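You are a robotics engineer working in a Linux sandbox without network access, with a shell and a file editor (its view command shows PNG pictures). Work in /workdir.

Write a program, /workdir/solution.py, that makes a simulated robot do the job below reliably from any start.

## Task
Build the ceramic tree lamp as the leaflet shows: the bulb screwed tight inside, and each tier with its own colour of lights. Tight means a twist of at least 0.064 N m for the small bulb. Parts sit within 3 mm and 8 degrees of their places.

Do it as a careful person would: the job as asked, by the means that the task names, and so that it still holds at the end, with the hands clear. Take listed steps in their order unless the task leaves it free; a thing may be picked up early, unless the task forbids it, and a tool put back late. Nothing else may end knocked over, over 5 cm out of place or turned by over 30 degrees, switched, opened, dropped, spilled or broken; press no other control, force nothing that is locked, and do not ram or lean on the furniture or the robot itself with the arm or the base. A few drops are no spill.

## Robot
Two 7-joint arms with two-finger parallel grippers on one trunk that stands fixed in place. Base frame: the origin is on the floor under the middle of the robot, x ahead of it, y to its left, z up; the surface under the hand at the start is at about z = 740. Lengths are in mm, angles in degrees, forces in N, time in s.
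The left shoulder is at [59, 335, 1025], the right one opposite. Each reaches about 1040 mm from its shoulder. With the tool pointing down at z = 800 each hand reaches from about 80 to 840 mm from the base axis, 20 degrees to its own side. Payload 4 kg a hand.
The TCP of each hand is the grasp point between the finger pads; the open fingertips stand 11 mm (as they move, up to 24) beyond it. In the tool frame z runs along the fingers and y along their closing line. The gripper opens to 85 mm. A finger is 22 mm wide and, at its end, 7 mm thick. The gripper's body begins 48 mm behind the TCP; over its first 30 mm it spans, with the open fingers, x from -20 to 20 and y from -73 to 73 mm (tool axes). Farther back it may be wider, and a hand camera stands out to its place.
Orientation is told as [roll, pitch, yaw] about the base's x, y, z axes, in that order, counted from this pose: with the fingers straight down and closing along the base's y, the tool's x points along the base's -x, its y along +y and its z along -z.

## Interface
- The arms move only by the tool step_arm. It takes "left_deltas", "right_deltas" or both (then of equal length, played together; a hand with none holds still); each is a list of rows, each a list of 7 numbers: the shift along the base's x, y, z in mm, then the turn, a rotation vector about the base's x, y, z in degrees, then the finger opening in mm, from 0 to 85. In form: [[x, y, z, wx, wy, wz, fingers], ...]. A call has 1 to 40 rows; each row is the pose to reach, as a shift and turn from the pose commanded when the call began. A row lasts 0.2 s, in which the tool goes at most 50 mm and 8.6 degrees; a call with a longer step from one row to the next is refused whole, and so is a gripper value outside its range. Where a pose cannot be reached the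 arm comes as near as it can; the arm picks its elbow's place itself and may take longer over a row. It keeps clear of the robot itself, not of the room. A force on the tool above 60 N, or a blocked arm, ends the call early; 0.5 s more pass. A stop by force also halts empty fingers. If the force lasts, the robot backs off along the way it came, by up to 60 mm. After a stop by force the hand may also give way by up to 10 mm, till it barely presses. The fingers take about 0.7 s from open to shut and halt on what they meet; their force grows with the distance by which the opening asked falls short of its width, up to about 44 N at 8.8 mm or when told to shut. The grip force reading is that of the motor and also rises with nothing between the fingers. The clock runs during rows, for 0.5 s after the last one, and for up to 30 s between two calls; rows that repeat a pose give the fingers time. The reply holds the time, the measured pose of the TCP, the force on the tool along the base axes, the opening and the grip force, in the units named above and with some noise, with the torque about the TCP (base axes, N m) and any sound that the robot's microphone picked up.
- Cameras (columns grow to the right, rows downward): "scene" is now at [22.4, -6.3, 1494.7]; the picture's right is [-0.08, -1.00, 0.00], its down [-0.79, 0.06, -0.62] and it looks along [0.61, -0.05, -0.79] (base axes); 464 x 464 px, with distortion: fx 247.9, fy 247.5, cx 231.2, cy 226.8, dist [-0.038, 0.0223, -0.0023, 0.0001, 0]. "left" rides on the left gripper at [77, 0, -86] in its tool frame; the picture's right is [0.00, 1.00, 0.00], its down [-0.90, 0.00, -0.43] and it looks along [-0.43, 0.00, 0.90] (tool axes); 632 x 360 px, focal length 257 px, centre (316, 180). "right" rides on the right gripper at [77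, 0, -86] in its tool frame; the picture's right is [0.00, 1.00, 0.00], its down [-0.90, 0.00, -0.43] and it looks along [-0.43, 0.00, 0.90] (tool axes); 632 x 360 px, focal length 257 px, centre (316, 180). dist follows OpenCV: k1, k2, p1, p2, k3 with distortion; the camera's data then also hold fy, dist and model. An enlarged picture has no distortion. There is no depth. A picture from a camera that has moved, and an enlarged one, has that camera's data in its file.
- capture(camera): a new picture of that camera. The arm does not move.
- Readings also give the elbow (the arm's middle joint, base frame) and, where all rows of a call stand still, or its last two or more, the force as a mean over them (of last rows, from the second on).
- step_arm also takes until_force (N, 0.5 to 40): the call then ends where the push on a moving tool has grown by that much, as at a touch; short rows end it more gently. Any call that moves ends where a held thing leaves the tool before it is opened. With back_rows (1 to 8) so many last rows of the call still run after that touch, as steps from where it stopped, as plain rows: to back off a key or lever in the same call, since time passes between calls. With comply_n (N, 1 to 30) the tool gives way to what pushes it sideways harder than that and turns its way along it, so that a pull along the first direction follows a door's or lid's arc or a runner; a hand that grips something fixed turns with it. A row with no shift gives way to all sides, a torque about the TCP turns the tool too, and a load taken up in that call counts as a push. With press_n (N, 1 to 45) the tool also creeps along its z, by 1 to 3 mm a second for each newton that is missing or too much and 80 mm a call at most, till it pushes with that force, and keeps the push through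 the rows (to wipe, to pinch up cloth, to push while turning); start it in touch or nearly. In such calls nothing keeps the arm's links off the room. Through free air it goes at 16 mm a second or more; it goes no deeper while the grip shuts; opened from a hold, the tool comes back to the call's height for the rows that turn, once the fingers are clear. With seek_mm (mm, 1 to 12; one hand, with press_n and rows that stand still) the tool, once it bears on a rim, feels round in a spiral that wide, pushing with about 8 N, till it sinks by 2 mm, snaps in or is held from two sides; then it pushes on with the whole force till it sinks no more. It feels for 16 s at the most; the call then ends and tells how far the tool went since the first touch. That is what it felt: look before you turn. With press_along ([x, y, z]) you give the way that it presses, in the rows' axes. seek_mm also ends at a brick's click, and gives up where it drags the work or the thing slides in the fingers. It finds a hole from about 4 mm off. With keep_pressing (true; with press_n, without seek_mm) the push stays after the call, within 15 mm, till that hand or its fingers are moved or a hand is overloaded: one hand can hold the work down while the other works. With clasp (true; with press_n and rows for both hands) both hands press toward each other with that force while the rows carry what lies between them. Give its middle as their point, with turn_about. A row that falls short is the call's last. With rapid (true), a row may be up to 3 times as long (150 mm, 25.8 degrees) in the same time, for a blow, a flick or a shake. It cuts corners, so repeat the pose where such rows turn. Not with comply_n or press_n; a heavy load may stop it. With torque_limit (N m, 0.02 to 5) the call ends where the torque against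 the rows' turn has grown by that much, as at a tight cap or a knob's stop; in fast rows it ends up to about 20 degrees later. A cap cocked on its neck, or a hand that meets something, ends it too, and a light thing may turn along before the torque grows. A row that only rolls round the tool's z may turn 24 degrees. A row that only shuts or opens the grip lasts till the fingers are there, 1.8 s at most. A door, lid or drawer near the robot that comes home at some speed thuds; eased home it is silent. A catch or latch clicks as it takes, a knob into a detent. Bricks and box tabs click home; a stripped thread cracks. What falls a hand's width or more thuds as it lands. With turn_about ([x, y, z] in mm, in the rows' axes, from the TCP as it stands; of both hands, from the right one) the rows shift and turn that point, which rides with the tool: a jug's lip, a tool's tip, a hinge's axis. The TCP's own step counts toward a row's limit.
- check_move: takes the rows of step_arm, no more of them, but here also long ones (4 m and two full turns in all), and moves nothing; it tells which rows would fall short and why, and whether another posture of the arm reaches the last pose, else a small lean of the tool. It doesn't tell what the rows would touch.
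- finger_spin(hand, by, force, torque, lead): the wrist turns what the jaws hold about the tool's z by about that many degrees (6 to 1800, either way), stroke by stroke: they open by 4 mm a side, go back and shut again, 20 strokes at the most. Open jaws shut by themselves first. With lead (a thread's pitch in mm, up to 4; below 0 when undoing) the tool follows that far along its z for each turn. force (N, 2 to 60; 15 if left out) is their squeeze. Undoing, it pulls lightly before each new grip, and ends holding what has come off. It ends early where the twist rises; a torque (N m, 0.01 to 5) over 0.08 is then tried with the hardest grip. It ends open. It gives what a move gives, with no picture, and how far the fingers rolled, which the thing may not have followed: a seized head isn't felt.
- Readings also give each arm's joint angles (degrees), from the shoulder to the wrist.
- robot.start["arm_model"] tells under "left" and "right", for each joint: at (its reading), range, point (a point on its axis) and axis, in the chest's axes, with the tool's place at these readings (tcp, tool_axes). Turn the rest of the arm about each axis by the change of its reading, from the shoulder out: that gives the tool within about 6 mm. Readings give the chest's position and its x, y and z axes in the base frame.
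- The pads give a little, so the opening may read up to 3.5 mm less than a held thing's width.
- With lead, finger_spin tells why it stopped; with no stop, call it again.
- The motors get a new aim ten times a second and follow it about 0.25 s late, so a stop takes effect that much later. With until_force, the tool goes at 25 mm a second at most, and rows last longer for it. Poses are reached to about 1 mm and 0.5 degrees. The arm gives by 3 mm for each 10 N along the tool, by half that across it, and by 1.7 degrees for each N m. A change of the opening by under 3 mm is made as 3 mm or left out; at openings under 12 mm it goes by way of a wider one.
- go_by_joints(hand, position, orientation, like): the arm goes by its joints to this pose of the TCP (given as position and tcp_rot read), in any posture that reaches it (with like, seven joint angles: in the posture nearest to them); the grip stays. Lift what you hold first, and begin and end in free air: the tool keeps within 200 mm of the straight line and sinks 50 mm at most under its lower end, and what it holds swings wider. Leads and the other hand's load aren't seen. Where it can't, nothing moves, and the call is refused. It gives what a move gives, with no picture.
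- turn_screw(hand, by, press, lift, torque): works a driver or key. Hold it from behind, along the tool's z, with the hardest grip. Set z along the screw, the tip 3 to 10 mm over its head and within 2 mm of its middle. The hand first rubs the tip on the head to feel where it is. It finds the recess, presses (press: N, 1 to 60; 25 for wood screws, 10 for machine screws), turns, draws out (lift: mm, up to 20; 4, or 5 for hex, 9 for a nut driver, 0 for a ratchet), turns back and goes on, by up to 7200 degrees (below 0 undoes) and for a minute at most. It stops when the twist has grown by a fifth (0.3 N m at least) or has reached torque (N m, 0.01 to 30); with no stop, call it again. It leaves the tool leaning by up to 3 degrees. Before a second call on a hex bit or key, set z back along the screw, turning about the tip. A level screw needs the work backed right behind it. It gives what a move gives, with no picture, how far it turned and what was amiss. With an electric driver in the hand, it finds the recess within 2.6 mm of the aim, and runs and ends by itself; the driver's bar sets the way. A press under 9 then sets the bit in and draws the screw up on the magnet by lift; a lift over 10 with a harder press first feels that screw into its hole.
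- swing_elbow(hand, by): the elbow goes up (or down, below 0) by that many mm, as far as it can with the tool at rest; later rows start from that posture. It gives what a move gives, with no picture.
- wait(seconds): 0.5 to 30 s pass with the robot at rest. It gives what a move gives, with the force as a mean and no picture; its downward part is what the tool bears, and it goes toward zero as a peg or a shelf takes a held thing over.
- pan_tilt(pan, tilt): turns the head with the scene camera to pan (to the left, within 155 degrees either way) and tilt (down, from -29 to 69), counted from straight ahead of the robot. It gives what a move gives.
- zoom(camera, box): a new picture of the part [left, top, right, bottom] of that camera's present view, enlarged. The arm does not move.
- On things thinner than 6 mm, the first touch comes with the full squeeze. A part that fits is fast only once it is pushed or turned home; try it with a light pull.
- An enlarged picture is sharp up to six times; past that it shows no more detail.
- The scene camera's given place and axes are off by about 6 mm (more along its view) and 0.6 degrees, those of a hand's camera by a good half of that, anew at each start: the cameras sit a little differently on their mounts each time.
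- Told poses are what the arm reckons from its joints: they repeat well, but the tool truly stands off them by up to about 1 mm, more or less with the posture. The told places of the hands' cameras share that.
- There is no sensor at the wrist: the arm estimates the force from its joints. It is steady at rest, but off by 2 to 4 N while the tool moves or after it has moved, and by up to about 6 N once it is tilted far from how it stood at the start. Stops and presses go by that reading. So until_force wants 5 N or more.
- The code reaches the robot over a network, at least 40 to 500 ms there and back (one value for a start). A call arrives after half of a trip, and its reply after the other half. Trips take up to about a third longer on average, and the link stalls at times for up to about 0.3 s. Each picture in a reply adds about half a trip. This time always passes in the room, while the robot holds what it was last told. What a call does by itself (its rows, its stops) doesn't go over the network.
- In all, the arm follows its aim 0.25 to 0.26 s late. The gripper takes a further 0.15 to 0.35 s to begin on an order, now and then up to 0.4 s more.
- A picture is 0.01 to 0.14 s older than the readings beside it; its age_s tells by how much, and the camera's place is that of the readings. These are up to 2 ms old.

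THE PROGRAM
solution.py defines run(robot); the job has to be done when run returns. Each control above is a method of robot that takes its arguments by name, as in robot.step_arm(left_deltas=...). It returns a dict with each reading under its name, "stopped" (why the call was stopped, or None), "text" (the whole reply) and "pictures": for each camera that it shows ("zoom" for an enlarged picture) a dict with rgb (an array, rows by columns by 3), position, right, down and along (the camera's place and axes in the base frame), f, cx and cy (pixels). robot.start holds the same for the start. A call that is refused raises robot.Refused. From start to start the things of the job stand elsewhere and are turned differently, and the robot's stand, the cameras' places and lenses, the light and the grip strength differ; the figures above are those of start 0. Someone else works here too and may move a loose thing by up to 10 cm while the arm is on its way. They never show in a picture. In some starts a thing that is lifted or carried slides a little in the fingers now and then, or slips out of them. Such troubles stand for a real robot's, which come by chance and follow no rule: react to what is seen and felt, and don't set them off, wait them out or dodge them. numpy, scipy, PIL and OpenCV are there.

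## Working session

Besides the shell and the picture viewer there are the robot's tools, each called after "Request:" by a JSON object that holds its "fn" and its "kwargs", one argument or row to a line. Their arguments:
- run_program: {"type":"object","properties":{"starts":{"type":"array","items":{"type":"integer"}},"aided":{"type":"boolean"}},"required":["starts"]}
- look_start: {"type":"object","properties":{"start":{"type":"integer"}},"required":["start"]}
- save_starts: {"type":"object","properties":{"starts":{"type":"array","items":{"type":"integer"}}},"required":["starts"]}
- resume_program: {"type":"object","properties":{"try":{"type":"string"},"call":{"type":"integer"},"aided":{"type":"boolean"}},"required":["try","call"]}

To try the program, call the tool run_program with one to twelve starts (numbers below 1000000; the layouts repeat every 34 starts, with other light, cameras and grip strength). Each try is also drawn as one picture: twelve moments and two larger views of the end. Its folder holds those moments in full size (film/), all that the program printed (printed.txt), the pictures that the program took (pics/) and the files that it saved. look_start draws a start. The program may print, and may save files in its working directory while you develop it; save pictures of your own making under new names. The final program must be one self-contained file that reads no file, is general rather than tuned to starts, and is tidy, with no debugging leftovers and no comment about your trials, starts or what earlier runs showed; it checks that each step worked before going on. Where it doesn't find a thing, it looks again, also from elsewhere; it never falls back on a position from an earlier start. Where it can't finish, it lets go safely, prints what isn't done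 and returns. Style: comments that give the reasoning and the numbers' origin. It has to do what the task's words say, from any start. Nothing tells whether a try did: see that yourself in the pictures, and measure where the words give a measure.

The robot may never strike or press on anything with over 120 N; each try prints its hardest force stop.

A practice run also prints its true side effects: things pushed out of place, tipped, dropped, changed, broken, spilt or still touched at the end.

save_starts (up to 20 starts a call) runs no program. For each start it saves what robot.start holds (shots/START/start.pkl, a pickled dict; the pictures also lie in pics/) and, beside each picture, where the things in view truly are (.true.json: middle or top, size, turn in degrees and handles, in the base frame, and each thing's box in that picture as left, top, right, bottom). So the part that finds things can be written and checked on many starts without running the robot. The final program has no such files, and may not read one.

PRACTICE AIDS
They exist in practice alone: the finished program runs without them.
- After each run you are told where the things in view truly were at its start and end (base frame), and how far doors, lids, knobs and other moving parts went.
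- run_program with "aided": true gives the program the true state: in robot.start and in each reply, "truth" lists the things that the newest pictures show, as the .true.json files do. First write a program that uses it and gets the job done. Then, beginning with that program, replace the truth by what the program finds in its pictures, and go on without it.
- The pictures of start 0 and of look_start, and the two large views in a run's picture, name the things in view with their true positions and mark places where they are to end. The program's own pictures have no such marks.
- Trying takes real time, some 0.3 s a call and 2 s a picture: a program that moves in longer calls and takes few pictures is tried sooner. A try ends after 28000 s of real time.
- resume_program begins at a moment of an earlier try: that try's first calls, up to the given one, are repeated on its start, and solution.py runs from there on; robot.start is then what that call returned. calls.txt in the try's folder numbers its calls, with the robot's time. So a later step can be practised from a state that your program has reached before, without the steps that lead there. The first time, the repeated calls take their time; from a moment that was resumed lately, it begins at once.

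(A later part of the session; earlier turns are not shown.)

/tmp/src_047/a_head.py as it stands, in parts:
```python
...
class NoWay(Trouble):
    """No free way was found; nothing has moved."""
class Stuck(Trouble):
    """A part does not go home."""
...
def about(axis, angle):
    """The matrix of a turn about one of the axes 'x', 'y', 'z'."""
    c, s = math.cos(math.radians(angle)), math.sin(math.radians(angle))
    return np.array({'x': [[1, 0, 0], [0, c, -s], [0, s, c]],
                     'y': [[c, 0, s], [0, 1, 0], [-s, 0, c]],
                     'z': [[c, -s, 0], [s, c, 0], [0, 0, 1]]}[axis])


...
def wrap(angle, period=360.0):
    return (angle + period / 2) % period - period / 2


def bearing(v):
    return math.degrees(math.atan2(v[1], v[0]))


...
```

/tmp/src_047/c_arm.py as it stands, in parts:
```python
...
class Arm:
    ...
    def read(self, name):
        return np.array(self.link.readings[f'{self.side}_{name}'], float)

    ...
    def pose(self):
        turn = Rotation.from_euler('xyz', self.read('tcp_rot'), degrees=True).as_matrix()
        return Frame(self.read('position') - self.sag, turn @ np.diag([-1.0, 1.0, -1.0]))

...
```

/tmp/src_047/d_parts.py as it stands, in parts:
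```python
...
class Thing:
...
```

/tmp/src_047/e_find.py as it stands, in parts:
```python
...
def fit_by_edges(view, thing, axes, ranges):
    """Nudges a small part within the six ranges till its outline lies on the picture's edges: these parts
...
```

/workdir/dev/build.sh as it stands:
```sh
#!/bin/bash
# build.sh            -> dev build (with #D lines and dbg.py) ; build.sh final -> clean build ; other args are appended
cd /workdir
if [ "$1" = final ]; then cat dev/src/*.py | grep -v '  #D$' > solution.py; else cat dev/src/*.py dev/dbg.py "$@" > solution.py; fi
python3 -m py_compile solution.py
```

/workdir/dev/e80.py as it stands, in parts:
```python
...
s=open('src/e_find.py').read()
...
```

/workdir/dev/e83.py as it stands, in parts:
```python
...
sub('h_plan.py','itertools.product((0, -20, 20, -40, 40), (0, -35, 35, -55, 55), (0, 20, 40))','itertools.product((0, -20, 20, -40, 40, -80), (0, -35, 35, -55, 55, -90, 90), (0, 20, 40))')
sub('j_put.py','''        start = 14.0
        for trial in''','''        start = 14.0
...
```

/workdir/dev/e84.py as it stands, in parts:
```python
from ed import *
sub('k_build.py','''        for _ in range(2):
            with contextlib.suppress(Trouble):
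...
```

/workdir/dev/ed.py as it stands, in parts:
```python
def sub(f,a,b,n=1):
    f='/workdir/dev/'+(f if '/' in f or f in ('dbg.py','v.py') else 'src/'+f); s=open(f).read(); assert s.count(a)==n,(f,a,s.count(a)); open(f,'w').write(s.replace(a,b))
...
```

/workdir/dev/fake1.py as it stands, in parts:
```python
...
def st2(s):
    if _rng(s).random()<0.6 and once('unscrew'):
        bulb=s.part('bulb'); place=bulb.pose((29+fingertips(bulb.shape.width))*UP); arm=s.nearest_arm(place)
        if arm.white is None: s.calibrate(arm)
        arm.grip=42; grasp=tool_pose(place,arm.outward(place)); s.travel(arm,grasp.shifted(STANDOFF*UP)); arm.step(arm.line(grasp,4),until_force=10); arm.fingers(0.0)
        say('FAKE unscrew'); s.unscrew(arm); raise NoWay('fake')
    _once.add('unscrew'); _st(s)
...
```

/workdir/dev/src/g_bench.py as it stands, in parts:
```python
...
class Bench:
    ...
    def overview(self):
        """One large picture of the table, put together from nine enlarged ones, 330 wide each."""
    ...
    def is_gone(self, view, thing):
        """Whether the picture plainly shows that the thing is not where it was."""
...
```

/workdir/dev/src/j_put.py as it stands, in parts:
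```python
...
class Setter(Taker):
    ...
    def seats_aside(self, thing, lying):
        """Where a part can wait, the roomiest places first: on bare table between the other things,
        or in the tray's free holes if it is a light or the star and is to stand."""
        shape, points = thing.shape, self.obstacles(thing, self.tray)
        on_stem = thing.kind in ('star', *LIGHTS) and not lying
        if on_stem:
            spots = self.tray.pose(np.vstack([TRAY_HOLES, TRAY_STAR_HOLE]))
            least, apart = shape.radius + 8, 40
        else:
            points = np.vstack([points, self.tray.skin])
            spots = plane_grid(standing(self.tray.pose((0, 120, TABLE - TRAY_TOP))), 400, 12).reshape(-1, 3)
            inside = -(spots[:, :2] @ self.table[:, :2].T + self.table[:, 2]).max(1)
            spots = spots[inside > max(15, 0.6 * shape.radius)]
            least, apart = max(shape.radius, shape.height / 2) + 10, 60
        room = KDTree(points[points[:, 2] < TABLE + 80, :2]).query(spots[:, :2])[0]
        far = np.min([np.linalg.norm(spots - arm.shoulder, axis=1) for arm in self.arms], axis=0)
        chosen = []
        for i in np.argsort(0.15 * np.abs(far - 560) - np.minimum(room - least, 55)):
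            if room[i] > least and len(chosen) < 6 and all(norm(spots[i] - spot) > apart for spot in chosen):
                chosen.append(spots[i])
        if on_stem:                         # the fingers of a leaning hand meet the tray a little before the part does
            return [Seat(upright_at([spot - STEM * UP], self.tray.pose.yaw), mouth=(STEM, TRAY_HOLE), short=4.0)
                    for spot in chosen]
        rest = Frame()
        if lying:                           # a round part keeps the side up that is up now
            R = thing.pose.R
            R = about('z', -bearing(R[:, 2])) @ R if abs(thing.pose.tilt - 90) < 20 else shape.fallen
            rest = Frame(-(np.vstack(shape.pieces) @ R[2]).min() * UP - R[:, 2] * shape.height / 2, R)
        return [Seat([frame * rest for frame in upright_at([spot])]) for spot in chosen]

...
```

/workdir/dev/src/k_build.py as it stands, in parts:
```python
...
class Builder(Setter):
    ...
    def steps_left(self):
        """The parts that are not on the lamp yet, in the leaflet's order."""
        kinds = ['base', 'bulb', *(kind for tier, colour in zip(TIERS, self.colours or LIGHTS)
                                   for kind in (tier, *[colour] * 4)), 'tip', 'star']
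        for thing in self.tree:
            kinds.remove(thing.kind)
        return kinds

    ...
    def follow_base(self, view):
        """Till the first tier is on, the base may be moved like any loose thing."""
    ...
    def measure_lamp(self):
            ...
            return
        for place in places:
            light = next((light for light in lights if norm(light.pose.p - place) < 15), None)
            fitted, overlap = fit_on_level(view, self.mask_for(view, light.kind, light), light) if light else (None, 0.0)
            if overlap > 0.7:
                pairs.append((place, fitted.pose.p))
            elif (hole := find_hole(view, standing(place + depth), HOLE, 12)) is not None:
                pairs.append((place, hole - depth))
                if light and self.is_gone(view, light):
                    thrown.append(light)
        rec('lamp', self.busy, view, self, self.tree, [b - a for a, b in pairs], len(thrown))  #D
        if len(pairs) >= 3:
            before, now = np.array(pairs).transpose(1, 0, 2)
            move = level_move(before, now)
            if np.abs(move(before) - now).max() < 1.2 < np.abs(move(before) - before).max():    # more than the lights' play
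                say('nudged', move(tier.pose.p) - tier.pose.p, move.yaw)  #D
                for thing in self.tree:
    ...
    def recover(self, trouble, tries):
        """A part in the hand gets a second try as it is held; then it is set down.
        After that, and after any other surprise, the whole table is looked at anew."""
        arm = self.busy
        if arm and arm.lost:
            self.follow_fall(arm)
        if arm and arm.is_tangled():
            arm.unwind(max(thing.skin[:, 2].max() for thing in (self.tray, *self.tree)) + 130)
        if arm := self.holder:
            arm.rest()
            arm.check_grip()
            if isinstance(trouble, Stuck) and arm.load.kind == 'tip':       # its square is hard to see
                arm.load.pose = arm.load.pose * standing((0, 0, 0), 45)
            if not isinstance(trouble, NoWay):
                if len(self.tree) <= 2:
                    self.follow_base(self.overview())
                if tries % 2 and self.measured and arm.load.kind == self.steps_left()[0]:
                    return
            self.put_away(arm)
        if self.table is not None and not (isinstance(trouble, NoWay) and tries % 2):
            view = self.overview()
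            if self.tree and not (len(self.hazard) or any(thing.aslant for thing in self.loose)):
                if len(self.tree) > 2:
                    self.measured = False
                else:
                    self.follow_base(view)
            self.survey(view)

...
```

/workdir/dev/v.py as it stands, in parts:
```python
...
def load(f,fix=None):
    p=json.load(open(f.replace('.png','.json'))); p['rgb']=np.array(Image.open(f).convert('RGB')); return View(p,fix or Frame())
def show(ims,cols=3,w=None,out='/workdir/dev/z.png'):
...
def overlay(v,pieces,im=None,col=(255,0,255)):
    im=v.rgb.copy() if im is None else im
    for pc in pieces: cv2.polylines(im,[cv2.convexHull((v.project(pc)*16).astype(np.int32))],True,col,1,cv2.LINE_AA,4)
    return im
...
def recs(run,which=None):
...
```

```bash
cd /workdir; for s in 374 386; do echo "=== $s"; grep -v -e wide -e gripped -e "close (" -e straighten -e calibration -e "#[0-9]* over" runs/055_start$s/log.txt | cut -c1-130 | sed -n '3,200p' | awk '/feel/{n++; if(n>2) next} !/feel/{n=0} {print}' | head -62; done
```

```text
=== 374
   70 == step base after call 42
   82   #2 base [698.1 -122.3 740.0] -133.66
   82 == step bulb after call 45
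   82 stopover; direct 16.91
   82 take bulb right 7.05 [118.7 0.0 -0.0] [550.2 45.2 762.3] 59.00 16.00
  128 put bulb [484.0 -293.9 750.9] [30.1 0.1 -0.1]
  134   #6 hover 0.52 [0.0 -0.1 0.3] [0.0 0.0 0.0] 58.90
  140   feel [0.0 0.0 0.0] 0.00 0.23 [-0.3 -1.1 1.4] 58.90
  143 take bulb right 7.32 [120.0 -16.0 -0.0] [463.7 -258.7 770.6] 21.60 16.00
  164 FAKE move bulb [-32.0 26.7 0.0]
  164 put bulb [666.2 -95.6 777.0] [315.0 74.2 -0.2]
  178   #10 hover 0.68 [3.1 -0.8 0.0] [0.0 -1.5 0.0] 21.20
  178   #11 mouth None
  182   #12 mouth2 None
  185   #13 mouth2 None
Trying again: the hole for the bulb is not where it was.
  185 TROUBLE ([531.9 -88.8 862.7] 21.20)
  192 put bulb [461.6 -239.8 754.3] [285.1 -19.9 0.1]
  199   #14 hover 0.53 [-0.0 0.5 1.2] [0.0 -0.5 0.0] 21.20
  205   feel [0.0 0.0 0.0] 0.00 -0.24 [-0.5 0.0 1.4] 21.20
  212 == step bulb after call 117
  226   #16 base [698.0 -122.5 740.0] -133.36
  226 == step bulb after call 121
  226 take bulb right 6.73 [285.0 -16.0 -0.0] [472.0 -278.5 770.4] 21.60 16.00
Trying again: the grip on the bulb has to be chosen anew.
  235 TROUBLE ([474.1 -290.8 813.5] 38.00)
  242 == step bulb after call 136
  242 take bulb right 10.25 [104.7 -16.0 -0.0] [469.3 -268.6 774.3] 21.60 16.00
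Trying again: the grip on the bulb has to be chosen anew.
  262 TROUBLE ([465.4 -257.2 817.4] 38.00)
  262 == step bulb after call 141
  262 take bulb right 8.11 [105.2 32.0 -0.0] [472.6 -279.6 768.3] 21.60 16.00
  286 put bulb [698.0 -122.5 777.0] [119.7 -60.6 -0.1]
  292   #25 hover 0.53 [0.0 0.2 -1.6] [0.0 0.0 0.0] 21.20
  292   #26 mouth [-0.6 1.4 0.0]
  297   feel [0.0 0.0 0.0] 0.00 9.37 [0.1 -2.0 0.9] 21.20
  301   feel [1.7 0.0 0.0] 0.00 9.37 [-1.2 -1.4 1.9] 21.20
Trying again: the bulb does not go home.
  364 TROUBLE ([692.4 -111.0 836.2] 21.20)
  376 put bulb [469.2 -238.8 750.9] [89.9 29.4 0.3]
  387   #27 hover 0.52 [-0.0 0.2 -5.4] [0.0 0.0 0.0] 21.20
  394   feel [0.0 0.0 0.0] 0.00 -2.32 [-0.1 -0.6 0.6] 21.20
  403 == step bulb after call 243
  403 take bulb right 9.14 [90.0 32.0 -0.0] [469.2 -285.7 769.9] 21.60 16.00
  433 put bulb [698.0 -122.5 777.0] [119.9 -58.2 0.2]
  439   #32 hover 0.67 [-0.0 0.4 0.7] [0.0 0.0 0.0] 21.20
  439   #33 mouth [-0.2 0.8 0.0]
  446   feel [0.0 0.0 0.0] 0.00 0.49 [-0.7 -3.0 0.8] 21.20
  454   #34 base [697.8 -122.5 740.0] -133.30
  454 == step large after call 266
  463 FAKE unscrew
  494   unscrew right_position: [698.1, -123.5, 838.0] | right_tcp_rot: [0.0, -0.1, -162.6] | right_ft_force: [0.0, -0.6, 0.5] | r
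Trying again: fake.
  497 TROUBLE ([697.7 -123.6 857.4] 21.20)
  498 put bulb [469.2 -268.3 740.0] [17.4 -0.1 -0.0]
  503   #35 hover 0.66 [-0.7 -0.3 -2.5] [0.0 -1.5 0.0] 21.20
  510   feel [0.0 0.0 0.0] 0.00 -1.60 [-0.9 -0.4 0.5] 21.20
  513 == step bulb after call 282
  513 take bulb right 0.02 [15.0 0.0 -0.0] [469.2 -268.3 791.4] 21.60 16.00
Trying again: the grip on the bulb has to be chosen anew.
  516 TROUBLE ([468.7 -268.3 836.8] 38.00)
  523 == step bulb after call 297
=== 386
   67 == step base after call 41
  124   #2 base [658.0 -97.3 740.0] -133.19
  124 == step bulb after call 68
  124 stopover; direct None
  124 take bulb left 7.77 [309.4 0.0 -0.0] [627.8 170.5 762.3] 59.00 16.00
  179 put bulb [509.2 -170.1 750.9] [314.8 -0.2 0.0]
  184   #6 hover 0.54 [0.0 0.1 0.2] [0.0 0.0 0.0] 58.80
  191   feel [0.0 0.0 0.0] 0.00 -0.05 [-0.8 -0.2 1.0] 58.80
  195 take bulb left 7.26 [45.0 -16.0 -0.0] [537.9 -141.4 770.6] 21.60 16.00
  215 FAKE move bulb [-20.0 14.7 0.0]
  215 put bulb [638.0 -82.6 777.0] [30.3 74.2 -0.1]
  222   #10 hover 0.62 [0.4 0.1 0.0] [0.0 0.0 0.0] 21.60
  222   #11 mouth None
  226   #12 mouth2 None
Trying again: the hole for the bulb is not where it was.
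  226 TROUBLE ([579.7 -180.1 843.3] 21.60)
  234 put bulb [509.2 -170.1 756.2] [45.1 -19.9 0.1]
  244   #13 hover 0.49 [0.0 -0.1 0.4] [-0.0 0.5 0.0] 21.10
  252   feel [0.0 0.0 0.0] 0.00 -2.70 [-2.3 1.2 0.7] 21.10
  262 == step bulb after call 139
  276   #15 base [658.1 -97.6 740.0] -133.09
  276 == step bulb after call 143
  276 take bulb right 6.46 [45.0 -16.0 -0.0] [537.1 -142.2 769.5] 21.60 16.00
Trying again: the grip on the bulb has to be chosen anew.
  287 TROUBLE ([546.1 -133.1 813.7] 37.90)
  296 == step bulb after call 159
  296 take bulb left 7.30 [224.9 -16.0 -0.0] [533.0 -147.6 769.5] 21.60 16.00
Trying again: the grip on the bulb has to be chosen anew.
  316 TROUBLE ([524.0 -156.9 812.6] 37.20)
  316 == step bulb after call 164
  316 take bulb left 6.60 [44.9 -16.0 -0.0] [534.9 -144.3 769.5] 21.60 16.00
Trying again: the grip on the bulb has to be chosen anew.
  333 TROUBLE ([543.8 -135.5 813.0] 37.20)
  342 == step bulb after call 181
  342 take bulb left 7.55 [45.0 24.0 -0.0] [530.3 -148.9 770.6] 21.60 16.00
Trying again: the grip on the bulb has to be chosen anew.
  363 TROUBLE ([516.9 -161.3 811.3] 37.20)
  363 == step bulb after call 186
  363 take bulb left 6.85 [224.5 24.0 -0.0] [538.8 -140.3 770.6] 21.60 16.00
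  390 put bulb [658.1 -97.6 777.0] [210.0 -69.8 0.1]
  397   #29 hover 0.56 [-2.0 0.2 0.1] [0.0 0.0 0.0] 21.10
  397   #30 mouth [-2.1 -0.9 0.0]
  404   feel [0.0 0.0 0.0] 0.00 0.59 [3.6 -0.4 -1.8] 21.10
  421   #31 base [658.4 -97.6 740.0] -133.20
  421 == step large after call 212
  430 FAKE unscrew
  449   unscrew right_position: [657.5, -99.6, 830.8] | right_tcp_rot: [0.3, -0.2, 20.9] | right_ft_force: [1.2, 0.4, 1.1] | right
Trying again: fake.
  453 TROUBLE ([657.9 -99.6 850.0] 21.60)
  454 put bulb [530.0 -149.3 740.0] [245.9 -0.2 -0.3]
  468   #32 hover 0.70 [0.9 -0.1 -1.0] [-0.0 -1.5 0.0] 21.60
  475   feel [0.0 0.0 0.0] 0.00 -1.03 [0.6 0.1 0.7] 21.60
  478 == step bulb after call 229
  478 take bulb right 0.02 [15.0 0.0 -0.0] [530.0 -149.3 791.4] 21.60 16.00
  485   #34 unseen (0.55 False)
Trying again: the bulb is not where it was.
  485 TROUBLE ([530.2 -149.0 836.6] 37.20)
  492 == step bulb after call 245
  508   #36 search 17
  511   #37 search 17
  515   #38 search 17
  519   #39 search 18
```

```bash
cd /workdir; for s in 388 417; do echo "=== $s"; grep -e FAKE -e Trying -e Given -e " lamp " -e nudged -e mouth2 -e built runs/055_start$s/log.txt | cut -c1-150; done
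```

```text
=== 388
  192 FAKE move bulb [-7.4 -51.3 0.0]
  210   #12 mouth2 None
Trying again: the hole for the bulb is not where it was.
Trying again: the bulb is not where it was.
  496 FAKE move large [-25.6 45.0 0.0]
Trying again: the large tier met something on its way down.
  620 FAKE light
  685   #59 lamp ([0.3 1.7 0.0] [-0.2 0.1 0.0] [0.7 0.0 0.0] [1.2 -0.3 0.0]) 0
  746 FAKE light
Trying again: the yellow light is not where it was.
The lamp is built.
=== 417
  163 FAKE move bulb [-41.1 -18.8 0.0]
  178   #12 mouth2 None
  181   #13 mouth2 None
Trying again: the hole for the bulb is not where it was.
Trying again: the grip on the bulb has to be chosen anew.
Trying again: the grip on the bulb has to be chosen anew.
  516 FAKE move large [13.5 19.4 0.0]
Trying again: the large tier met something on its way down.
  654 FAKE light
  722   #62 lamp ([-0.0 0.3 0.0] [-0.6 0.6 0.0] [0.1 -0.7 0.0] [0.7 0.6 0.0]) 0
  787 FAKE light
Trying again: something has been moved near the yellow light.
The lamp is built.
```

```bash
cd /workdir; for s in 374 386; do echo "=== $s"; sed -n '/FAKE unscrew/,$p' runs/055_start$s/log.txt | grep -v -e wide -e gripped -e straighten -e calibration -e "== step" -e TROUBLE -e unscrew| cut -c1-110 | awk '/search/{n++; if(n>1) next} !/search/{n=0} {print}' | head -24; done; grep "close (" runs/055_start386/log.txt | cut -c1-100; cd dev; python3 - <<'E'
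from v import *
ims=[]
for run,tags in (('055_start386',('close','unseen')),('055_start374',('close','unseen'))):
    vs=list(recs(run,tags))
    for v in (vs[2:8] if '386' in run else vs[2:4]+vs[-4:]):
        im=overlay(v,v.things[0].pieces); cv2.putText(im,run[9:]+' #%d'%v.n,(4,28),0,1,(255,0,255),2); ims.append(im)
show(ims,4,450)
E
```

```text
=== 374
Trying again: fake.
  498 put bulb [469.2 -268.3 740.0] [17.4 -0.1 -0.0]
  503   #35 hover 0.66 [-0.7 -0.3 -2.5] [0.0 -1.5 0.0] 21.20
  510   feel [0.0 0.0 0.0] 0.00 -1.60 [-0.9 -0.4 0.5] 21.20
  513 take bulb right 0.02 [15.0 0.0 -0.0] [469.2 -268.3 791.4] 21.60 16.00
  516   #37 close (0.42 True) [0.7 0.5 0.0] -180.00
Trying again: the grip on the bulb has to be chosen anew.
  523   #38 over 18
  523 take bulb right 10.66 [154.4 -16.0 -0.0] [488.7 -278.5 772.5] 21.60 16.00
  547   #40 unseen (0.76 False)
Trying again: the bulb is not where it was.
  559   #41 over 18
  559 take bulb right 7.77 [333.2 -16.0 -0.0] [491.8 -279.2 770.6] 21.60 16.00
  578   #43 unseen (0.00 False)
Trying again: the bulb is not where it was.
  584   #44 over 18
  584 take bulb left 10.75 [154.1 -16.0 -0.0] [490.7 -279.6 766.7] 21.60 16.00
  645   #46 unseen (0.75 False)
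Trying again: the bulb is not where it was.
  660   #47 over 18
  660 take bulb left 9.20 [334.4 32.0 -0.0] [485.3 -276.9 766.5] 21.60 16.00
  681   #49 unseen (0.56 False)
Trying again: the bulb is not where it was.
  692   #50 over 18
=== 386
Trying again: fake.
  454 put bulb [530.0 -149.3 740.0] [245.9 -0.2 -0.3]
  468   #32 hover 0.70 [0.9 -0.1 -1.0] [-0.0 -1.5 0.0] 21.60
  475   feel [0.0 0.0 0.0] 0.00 -1.03 [0.6 0.1 0.7] 21.60
  478 take bulb right 0.02 [15.0 0.0 -0.0] [530.0 -149.3 791.4] 21.60 16.00
  485   #34 unseen (0.55 False)
Trying again: the bulb is not where it was.
  492   #35 over 17
  508   #36 search 17
  519 take bulb right 7.24 [116.6 -8.0 -0.0] [540.7 -171.9 769.2] 21.60 16.00
  537   #41 unseen (0.71 False)
Trying again: the bulb is not where it was.
  547   #42 over 17
  564   #43 search 17
  576 take bulb right 7.90 [295.8 32.0 -0.0] [536.7 -163.3 769.9] 21.60 16.00
  588   #48 unseen (0.51 False)
Trying again: the bulb is not where it was.
  597   #49 over 17
  611   #50 search 17
  622 take bulb left 8.09 [295.7 24.0 -0.0] [538.3 -166.2 769.6] 21.60 16.00
  647   #55 unseen (0.40 False)
Trying again: the bulb is not where it was.
  657   #56 over 17
  674   #57 search 17
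  166   #4 close (0.66 True) [-0.6 0.7 0.0] 0.63
  205   #8 close (0.89 True) [6.4 -7.3 0.0] -0.37
  287   #17 close (0.84 True) [51.7 50.4 0.0] 179.95
  316   #20 close (0.39 True) [-53.9 -52.4 0.0] -180.00
  333   #22 close (0.83 True) [53.3 53.2 0.0] -179.97
  363   #25 close (0.56 True) [-51.8 -51.1 0.0] 179.48
  379   #27 close (0.77 True) [0.2 -0.4 0.0] 0.28
```

View /workdir/dev/z.png

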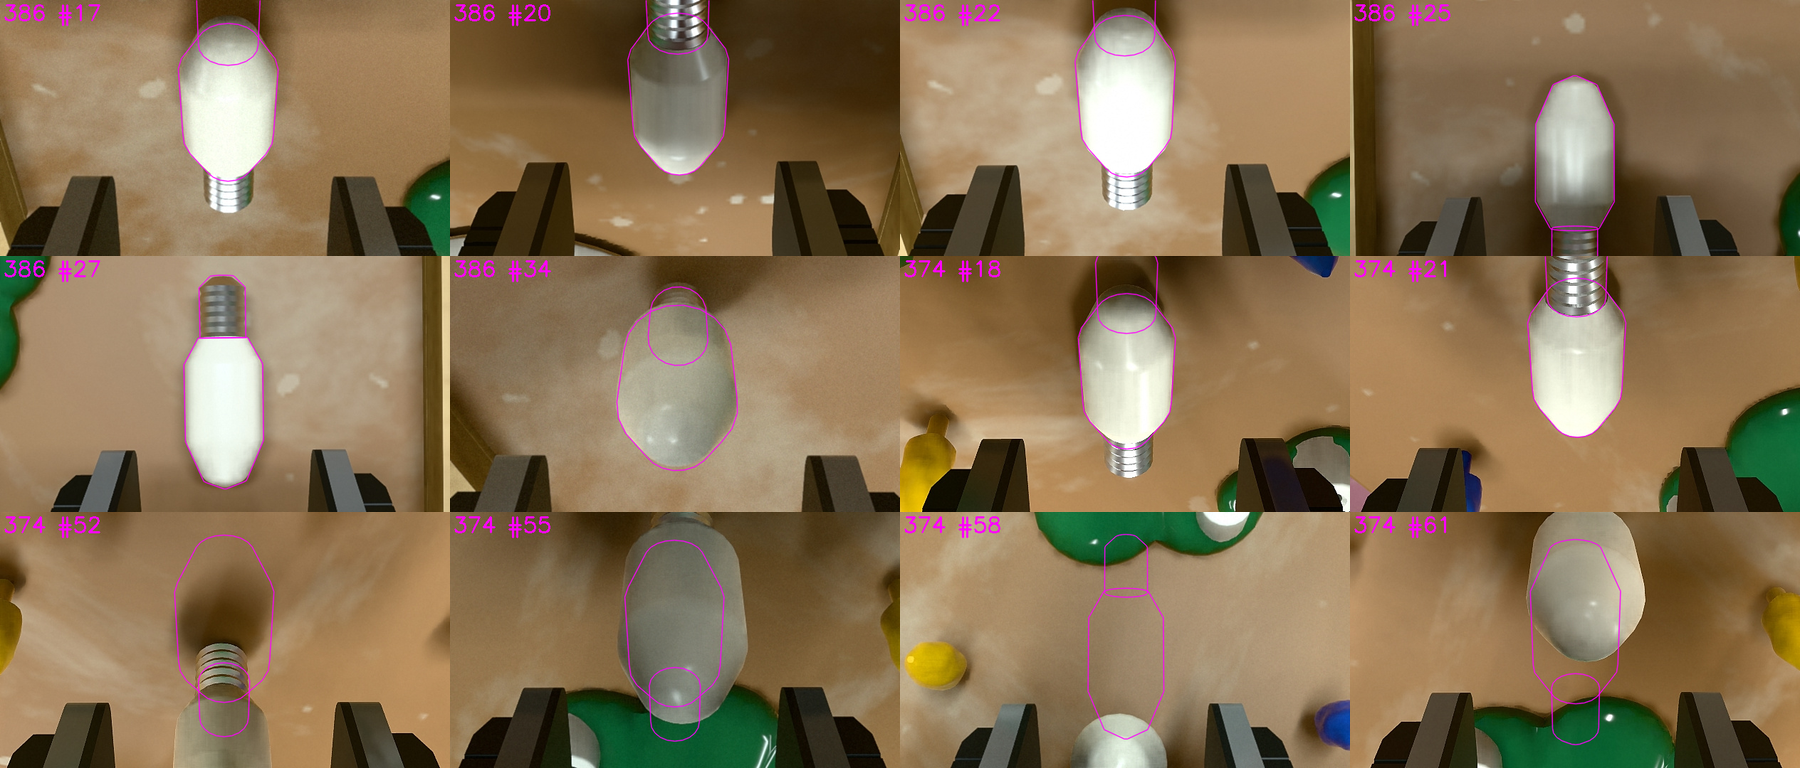

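```bash
cd /workdir/dev; grep -n "def fit_by_edges" -A34 src/e_find.py src/b_view.py | cut -d- -f3- ; python3 - <<'E'
import glob,re,collections
c=collections.Counter()
for f in sorted(glob.glob('../runs/0[34]*/log.txt')):
    L=open(f).read().split('\n')
    for i,l in enumerate(L):
        if ' take bulb' in l:
            for m in L[i+1:i+6]:
                if ' close ' in m:
                    flip=abs(float(m.split()[-1]))>90; c['flip' if flip else 'ok']+=1
                    if flip: print(f[8:20],m)
                    break
                if 'unseen' in m: c['unseen']+=1; print(f[8:20],m); break
print(c)
E
```

```text
src/e_find.py:269:def fit_by_edges(view, thing, axes, ranges):
    """Nudges a small part within the six ranges till its outline lies on the picture's edges: these parts
    mirror what is round them, so their colour is no exact guide.  Returns the pose and the fit, 0 to 1."""
    x = np.zeros(6)
    coarse = [np.arange(low, high + 0.01, step) for (low, high), step in zip(ranges, (0.3, 0.3, 0.3, 2, 2, 2))]
    fine = [np.linspace(-0.75, 0.75, 7) * (steps[1] - steps[0]) if len(steps) > 1 else [0] for steps in coarse]
    for steps in (coarse, fine):
        pose = nudged(thing, axes, x)
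        points, normals = contour(view, Thing(thing.kind, pose).pieces, 0.7)
        seen = view.shows(points)
        if seen.sum() < 20:
            return thing.pose, 0.0
        points, normals = pose.inverse()(points[seen]), normals[seen]
        shifts, turns = (x[i:i + 3] + np.array(list(itertools.product(*steps[i:i + 3]))) for i in (0, 3))
        fits = np.array([edge_strength(view, nudged(thing, axes, np.r_[0, 0, 0, turn])(points)
                                       + (shifts @ axes.T)[:, None], normals) for turn in turns])
        # Parts seldom turn in the fingers, so a turn has to fit plainly better.
        i, j = np.unravel_index((fits - 0.02 * np.abs(turns).sum(1, keepdims=True)).argmax(), fits.shape)
        x = np.r_[shifts[j], turns[i]]
    return nudged(thing, axes, x), float(fits[i, j])


def on_the_rim(view, thing):
    """A light or the star that has missed its hole stands a stem's length higher, but may look as if it were in.
    Returns that pose if the hole shows beside it or the outline, then 7 % larger, fits plainly better; else None."""
    sight = view.camera.p - thing.middle
    high = Thing(thing.kind, thing.pose.shifted(sight * STEM / sight[2]))
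    (_, low_fit), (pose, fit) = (fit_by_edges(view, part, np.eye(3), NEARBY) for part in (thing, high))
    empty = find_hole(view, standing(thing.pose(STEM * UP)), TRAY_HOLE, 18) is not None
    return pose if fit > 0.5 and (empty or fit > low_fit + 0.08) else None
031_start388   324   #19 unseen (0.00 False)
032_start398   183   #9 unseen (0.67 False)
038_start432   172   #9 unseen (0.69 False)
048_start466   175   #9 unseen (0.66 False)
Counter({'ok': 116, 'unseen': 4})
```

```bash
cd /workdir/dev; sed -n 15,40p ../runs/048_start466/log.txt | grep -v -e "== step" -e wide | cut -c1-120; python3 - <<'E'
from v import *
ims=[]
for run in ('032_start398','038_start432','048_start466'):
    for v in recs(run,[9]):
        t=v.things[0]; im=overlay(v,t.pieces); ims.append(im)
        axes=about('z',bearing(t.pose.R[:,2]))
        for al,ac,tu in ((15,4.5,8),(20,9,16)):
            p,f=fit_by_edges(v,t,axes,[(-al,al),(-ac,ac),(0,0),(0,0),(0,0),(-tu,tu)]); print(run,round(f,2),axes.T@(Thing('bulb',p).middle-t.middle),wrap(bearing(p.R[:,2])-bearing(t.pose.R[:,2])))
show(ims,3,500)
E
```

```text
  131   #6 hover 0.71 [0.0 0.5 -0.0] [0.0 0.0 0.0] 12.90
  131   #7 mouth [0.4 0.4 0.0]
  139   feel [0.0 0.0 0.0] 0.00 -4.25 [-0.8 -1.8 -0.7] 12.90
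  142 stopover; direct None
  142 take bulb right 5.72 [313.5 0.0 -0.0] [527.2 9.7 762.3] 59.00 16.00
  175   #9 unseen (0.66 False)
Trying again: the bulb is not where it was.
  175 TROUBLE ([527.2 10.0 807.9] 74.90)
  188 straighten right [-28.5 23.2 53.2 96.3 -12.7 89.3 19.7] [-64.0 18.0 2.6 95.1 -0.5 87.0 1.3]
  188   #10 over 18
  188 stopover; direct None
  188 take bulb right 6.50 [133.4 0.0 -0.0] [527.2 9.7 762.3] 59.00 16.00
  228   #12 close (0.75 True) [-0.5 -0.2 0.0] 0.53
  238   #13 gripped 0.72 [0.2 1.2 0.0] [0.0 0.0 0.0] 58.80
  239 put bulb [472.3 -242.8 750.9] [150.0 0.1 0.2]
  245   #14 hover 0.52 [0.0 0.3 -0.2] [0.0 0.0 0.0] 58.80
  252   feel [0.0 0.0 0.0] 0.00 -0.10 [-0.3 0.3 -1.5] 58.80
  256 take bulb right 7.94 [240.0 -24.0 -0.0] [450.6 -280.3 769.6] 21.60 16.00
  271   #16 close (0.81 True) [0.0 -0.5 0.0] -0.11
  279   #17 gripped 0.42 [0.3 0.6 0.0] [0.0 0.0 0.0] 21.30
  280 put bulb [653.9 -152.5 777.0] [300.0 66.4 -0.2]
  287   #18 hover 0.76 [0.8 0.7 0.0] [0.0 1.0 -0.0] 21.30
032_start398 0.47 [0.15 0.37 0.  ] 0.0
032_start398 0.47 [0.18 0.37 0.  ] 0.0
038_start432 0.47 [0.23 0.17 0.  ] -1.0
038_start432 0.47 [0.25 0.17 0.  ] -1.0
048_start466 0.45 [-0.37 -0.45  0.  ] 0.0
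048_start466 0.45 [-0.35 -0.45  0.  ] 0.0
```

View /workdir/dev/z.png

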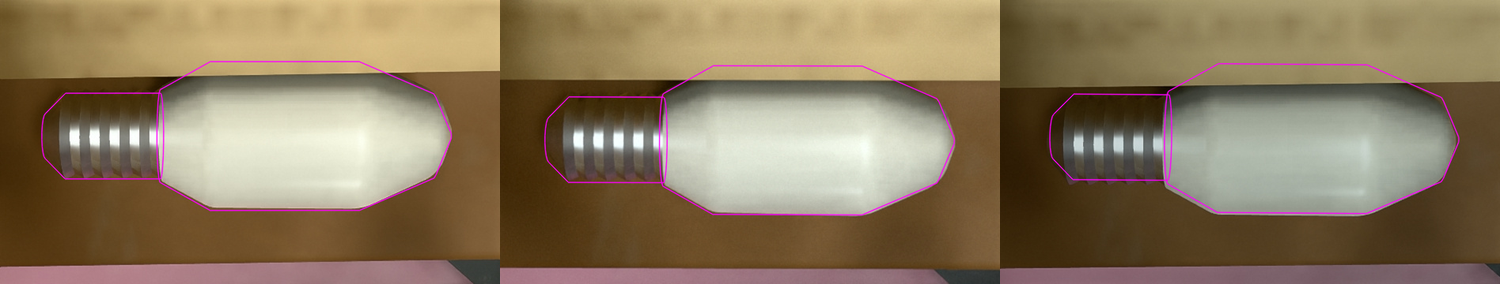

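```bash
cd /workdir/dev; cat > e85.py <<'E'
from ed import *
sub('j_put.py',"""R = about('z', -bearing(R[:, 2])) @ R if abs(thing.pose.tilt - 90) < 20 else shape.fallen""",
"""R = about('y', 90 - tilt) @ about('z', -bearing(R[:, 2])) @ R if abs(tilt - 90) < 20 else shape.fallen""")
sub('j_put.py',"            R = thing.pose.R\n","            R, tilt = thing.pose.R, thing.pose.tilt\n")
sub('k_build.py',"if light and self.is_gone(view, light):","if light and overlap < 0.2:")
sub('k_build.py','''            if not isinstance(trouble, NoWay):
                if len(self.tree) <= 2:
                    self.follow_base(self.overview())
                if tries % 2 and self.measured and arm.load.kind == self.steps_left()[0]:
                    return
''','''            if len(self.tree) <= 2 and not isinstance(trouble, NoWay):
                self.follow_base(self.overview())
            if tries % 2 and self.measured and arm.load.kind == self.steps_left()[0] and not isinstance(trouble, NoWay):
                return
            if arm.load.kind == 'bulb' and arm.load.pose.tilt > 160:        # held from above, it can't be laid down
                return
''')
sub('dev/fake1.py'.replace('dev/','./'),"raise NoWay('fake')","raise Stuck('fake')")
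E
python3 e85.py; cat >> fake1.py <<'E'
_sl = Builder.steps_left
Builder.steps_left = lambda s: [] if _sl(s)[:1] == ['tip'] or (_sl(s)[:1] == ['small'] and s.measured) else _sl(s)
Builder.inspect = lambda s: None
E
cd ..; dev/build.sh dev/fake1.py; grep -n "def recover" -A30 dev/src/k_build.py
```

```text
287:    def recover(self, trouble, tries):
288-        """A part in the hand gets a second try as it is held; then it is set down.
289-        After that, and after any other surprise, the whole table is looked at anew."""
290-        arm = self.busy
291-        if arm and arm.lost:
292-            self.follow_fall(arm)
293-        if arm and arm.is_tangled():
294-            arm.unwind(max(thing.skin[:, 2].max() for thing in (self.tray, *self.tree)) + 130)
295-        if arm := self.holder:
296-            arm.rest()
297-            arm.check_grip()
298-            if isinstance(trouble, Stuck) and arm.load.kind == 'tip':       # its square is hard to see
299-                arm.load.pose = arm.load.pose * standing((0, 0, 0), 45)
300-            if len(self.tree) <= 2 and not isinstance(trouble, NoWay):
301-                self.follow_base(self.overview())
302-            if tries % 2 and self.measured and arm.load.kind == self.steps_left()[0] and not isinstance(trouble, NoWay):
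303-                return
304-            if arm.load.kind == 'bulb' and arm.load.pose.tilt > 160:        # held from above, it can't be laid down
305-                return
306-            self.put_away(arm)
307-        if self.table is not None and not (isinstance(trouble, NoWay) and tries % 2):
308-            view = self.overview()
309-            if self.tree and not (len(self.hazard) or any(thing.aslant for thing in self.loose)):
310-                if len(self.tree) > 2:
311-                    self.measured = False
312-                else:
313-                    self.follow_base(view)
314-            self.survey(view)
315-
316-    def build(self):
317-        """Goes through the steps.  The tenth trouble in a row without getting further ends the job."""
```

Request:
{"fn": "run_program", "kwargs": {
  "starts": [374,386]
}}

```text
start 374: the program ran to its end; ended at 1187 s after 669 calls; force stops 0; side effects: none; picture: runs/056_start374/film.png
truly, at the start (base frame, mm): lamp base middle [698.0, -122.0, 763.0], turned -134.0 degrees; large tree tier middle [857.0, 6.0, 770.0], turned 5.0 degrees; red twist light middle [422.0, -84.0, 758.0], turned 122.0 degrees; red twist light middle [637.0, -239.0, 758.0], turned -33.0 degrees; red twist light middle [756.0, 132.0, 758.0], turned -130.0 degrees; red twist light middle [805.0, 167.0, 758.0], turned 35.0 degrees; medium tree tier middle [573.0, -322.0, 769.0], turned 138.0 degrees; yellow twist light middle [783.0, -202.0, 758.0], turned -106.0 degrees; yellow twist light middle [704.0, -246.0, 758.0], turned -66.0 degrees; yellow twist light middle [366.0, -132.0, 758.0], turned 110.0 degrees; yellow twist light middle [513.0, -232.0, 758.0], turned 171.0 degrees; small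 tree tier middle [385.0, -220.0, 768.0], turned 39.0 degrees; blue twist light middle [588.0, 15.0, 765.0], turned -135.0 degrees; blue twist light middle [450.0, -327.0, 758.0], turned -145.0 degrees; blue twist light middle [611.0, -174.0, 758.0], turned -149.0 degrees; blue twist light middle [568.0, -184.0, 758.0], turned -42.0 degrees
truly, at the end (base frame, mm): lamp base middle [697.0, -118.0, 763.0], turned 32.0 degrees; large tree tier middle [697.0, -118.0, 804.0], turned -58.0 degrees; red twist light middle [660.0, -59.0, 801.0], turned 107.0 degrees; red twist light middle [638.0, -155.0, 801.0], turned -33.0 degrees; red twist light middle [735.0, -177.0, 801.0], turned -44.0 degrees; red twist light middle [756.0, -81.0, 801.0], turned 38.0 degrees; medium tree tier middle [697.0, -117.0, 851.0], turned 122.0 degrees; yellow twist light middle [748.0, -129.0, 849.0], turned -107.0 degrees; yellow twist light middle [709.0, -66.0, 849.0], turned -23.0 degrees; yellow twist light middle [686.0, -168.0, 849.0], turned 150.0 degrees; yellow twist light middle [647.0, -106.0, 849.0], turned 135.0 degrees; small tree tier middle [385.0, -220.0, 768.0], turned 39.0 degrees; blue twist light middle [588.0, 15.0, 765.0], turned -135.0 degrees; blue twist light middle [611.0, -174.0, 758.0], turned -149.0 degrees; blue twist light middle [568.0, -184.0, 758.0], turned -42.0 degrees; tree tip middle [737.0, 208.0, 761.0], turned -159.0 degrees

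start 386: the program ran to its end; ended at 1078 s after 587 calls; force stops 0; side effects: none; picture: runs/056_start386/film.png
truly, at the start (base frame, mm): lamp base middle [658.0, -97.0, 763.0], turned 137.0 degrees; large tree tier middle [860.0, 58.0, 770.0], turned 63.0 degrees; red twist light middle [798.0, -56.0, 758.0], turned -69.0 degrees; red twist light middle [449.0, 2.0, 758.0], turned 165.0 degrees; red twist light middle [815.0, -104.0, 758.0], turned -48.0 degrees; medium tree tier middle [580.0, -258.0, 769.0], turned -132.0 degrees; yellow twist light middle [585.0, 163.0, 758.0], turned -92.0 degrees; yellow twist light middle [495.0, 65.0, 758.0], turned -95.0 degrees; yellow twist light middle [533.0, 109.0, 758.0], turned 121.0 degrees; yellow twist light middle [561.0, 137.0, 758.0], turned -109.0 degrees; small tree tier middle [406.0, -206.0, 768.0], turned -139.0 degrees; blue twist light middle [369.0, -130.0, 758.0], turned -29.0 degrees; blue twist light middle [416.0, -28.0, 758.0], turned 63.0 degrees; blue twist light middle [668.0, 42.0, 758.0], turned -179.0 degrees; tree tip middle [734.0, 190.0, 761.0], turned 64.0 degrees; star middle [438.0, -95.0, 774.0], turned -135.0 degrees
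truly, at the end (base frame, mm): lamp base middle [658.0, -98.0, 763.0], turned -56.0 degrees; large tree tier middle [657.0, -98.0, 804.0], turned 124.0 degrees; red twist light middle [696.0, -156.0, 801.0], turned -114.0 degrees; red twist light middle [619.0, -40.0, 801.0], turned 165.0 degrees; red twist light middle [599.0, -136.0, 801.0], turned -50.0 degrees; red twist light middle [716.0, -59.0, 801.0], turned -64.0 degrees; medium tree tier middle [658.0, -98.0, 851.0], turned -146.0 degrees; yellow twist light middle [708.0, -108.0, 849.0], turned -152.0 degrees; yellow twist light middle [647.0, -149.0, 849.0], turned -23.0 degrees; yellow twist light middle [607.0, -88.0, 849.0], turned 92.0 degrees; yellow twist light middle [668.0, -47.0, 849.0], turned -75.0 degrees; small tree tier middle [406.0, -206.0, 768.0], turned -139.0 degrees; blue twist light middle [369.0, -130.0, 758.0], turned -29.0 degrees; blue twist light middle [351.0, -160.0, 758.0], turned 138.0 degrees; blue twist light middle [416.0, -28.0, 758.0], turned 63.0 degrees; blue twist light middle [668.0, 42.0, 758.0], turned -179.0 degrees
```

```bash
cd /workdir; for s in 374 386; do echo "=== $s"; grep -e FAKE -e Trying -e Given -e " lamp " -e nudged -e mouth2 -e built -e "put bulb" -e "spin" runs/056_start$s/log.txt | cut -c1-130 | awk '/spin/{n++; if(n>3) next} !/spin/{n=0} {print}'; done; sed -n '/FAKE unscrew/,+1p' runs/056_start374/log.txt | cut -c1-700
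```

```text
=== 374
  132 put bulb [483.9 -293.9 750.9] [30.0 -0.1 0.1]
  169 FAKE move bulb [-32.0 26.7 0.0]
  169 put bulb [665.9 -95.5 777.0] [315.1 74.0 0.1]
  188   #12 mouth2 None
  191   #13 mouth2 None
Trying again: the hole for the bulb is not where it was.
  198 put bulb [461.5 -239.8 750.9] [284.9 -15.0 0.2]
  250 put bulb [697.9 -122.1 777.0] [314.8 73.7 0.1]
  260   #22 mouth2 [0.2 -0.0 0.0]
  286 FAKE unscrew
Trying again: fake.
  337 put bulb [702.7 -120.7 777.0] [302.3 0.7 0.1]
  394   spin [703.1 -120.6 828.5] 18.50 360.00 None
  426   spin [701.8 -117.9 826.4] 18.30 360.00 None
  435   spin [701.9 -118.6 825.9] -81.70 100.00 None
  545 FAKE move large [25.7 -5.6 0.0]
Trying again: the large tier met something on its way down.
Trying again: the large tier has slipped out.
  725   #45 lamp ([-0.4 -0.0 0.0] [-0.4 0.0 0.0] [-0.2 0.1 0.0] [-0.4 0.1 0.0]) 0
  756 FAKE light
Trying again: something has been moved near the red light.
  940   #74 lamp ([0.6 -0.6 0.0] [0.7 0.6 0.0] [-0.8 0.5 0.0] [-0.3 -1.1 0.0]) 1
Trying again: a red light has come out of the lamp.
  957   #76 lamp ([0.4 -0.3 0.0] [0.2 0.6 0.0] [-1.4 0.4 0.0]) 0
 1009   #84 lamp ([0.5 -0.4 0.0] [0.3 -0.2 0.0] [-0.9 -0.6 0.0]) 0
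 1071 FAKE light
 1138   #111 lamp ([-0.1 0.1 0.0] [-0.0 0.5 0.0] [0.1 -0.1 0.0] [0.4 -0.1 0.0]) 1
Trying again: a yellow light has come out of the lamp.
 1187   #120 lamp ([-0.9 0.6 0.0] [-0.8 0.9 0.0] [0.1 0.6 0.0] [0.4 0.9 0.0]) 0
The lamp is built.
=== 386
  187 put bulb [509.1 -170.3 750.9] [314.9 0.2 0.1]
  224 FAKE move bulb [-20.0 14.7 0.0]
  224 put bulb [638.2 -82.8 777.0] [29.9 74.1 0.3]
  234   #12 mouth2 None
Trying again: the hole for the bulb is not where it was.
  242 put bulb [509.1 -170.3 750.9] [44.7 -15.4 -0.2]
  304 put bulb [658.1 -97.5 777.0] [315.1 82.1 -0.2]
  338 FAKE unscrew
Trying again: fake.
  372 put bulb [658.5 -98.6 777.0] [305.1 0.0 -0.2]
  434   spin [657.7 -98.7 828.2] 21.40 360.00 None
  466   spin [657.6 -98.6 826.2] 21.00 360.00 None
  474   spin [657.9 -99.0 825.7] -78.90 100.00 None
  571 FAKE move large [12.1 -30.1 0.0]
Trying again: the large tier met something on its way down.
  708 FAKE light
Trying again: something has been moved near the red light.
  807   #61 lamp ([-0.2 0.8 0.0] [-0.9 1.1 0.0] [-0.1 0.4 0.0] [0.1 0.3 0.0]) 1
Trying again: a red light has come out of the lamp.
  828   #63 lamp ([-0.2 0.9 0.0] [-0.4 1.1 0.0] [0.1 0.8 0.0]) 0
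  868   #71 lamp ([-0.4 1.1 0.0] [-1.3 0.1 0.0] [-0.6 -0.4 0.0] [0.3 -0.7 0.0]) 0
  932 FAKE light
Trying again: something has been moved near the yellow light.
 1024   #100 lamp ([-0.2 -0.2 0.0] [-0.7 0.5 0.0] [-0.1 0.5 0.0] [-0.0 -0.2 0.0]) 1
Trying again: a yellow light has come out of the lamp.
 1042   #102 lamp ([-0.1 0.0 0.0] [-0.4 0.6 0.0] [-0.1 0.1 0.0] [0.1 -0.3 0.0]) 0
 1077   #110 lamp ([-0.2 0.5 0.0] [-1.6 0.4 0.0] [-0.6 -0.5 0.0] [0.2 -0.4 0.0]) 0
The lamp is built.
  286 FAKE unscrew
  318   unscrew right_position: [697.7, -121.8, 832.3] | right_tcp_rot: [-0.1, 0.7, -162.7] | right_ft_force: [-0.3, -0.6, -0.1] | right_mean force: [-0.37, -0.64, -0.08] | right_wrist_torque: [0.15, -0.02, 0.08] | right_grip_width: 32.0 | right_grasp_force: 0.1 | fingers rolled: -180.0 | strokes: 4
```

```bash
cd /workdir
dev/build.sh
```

```text
(no output)
```

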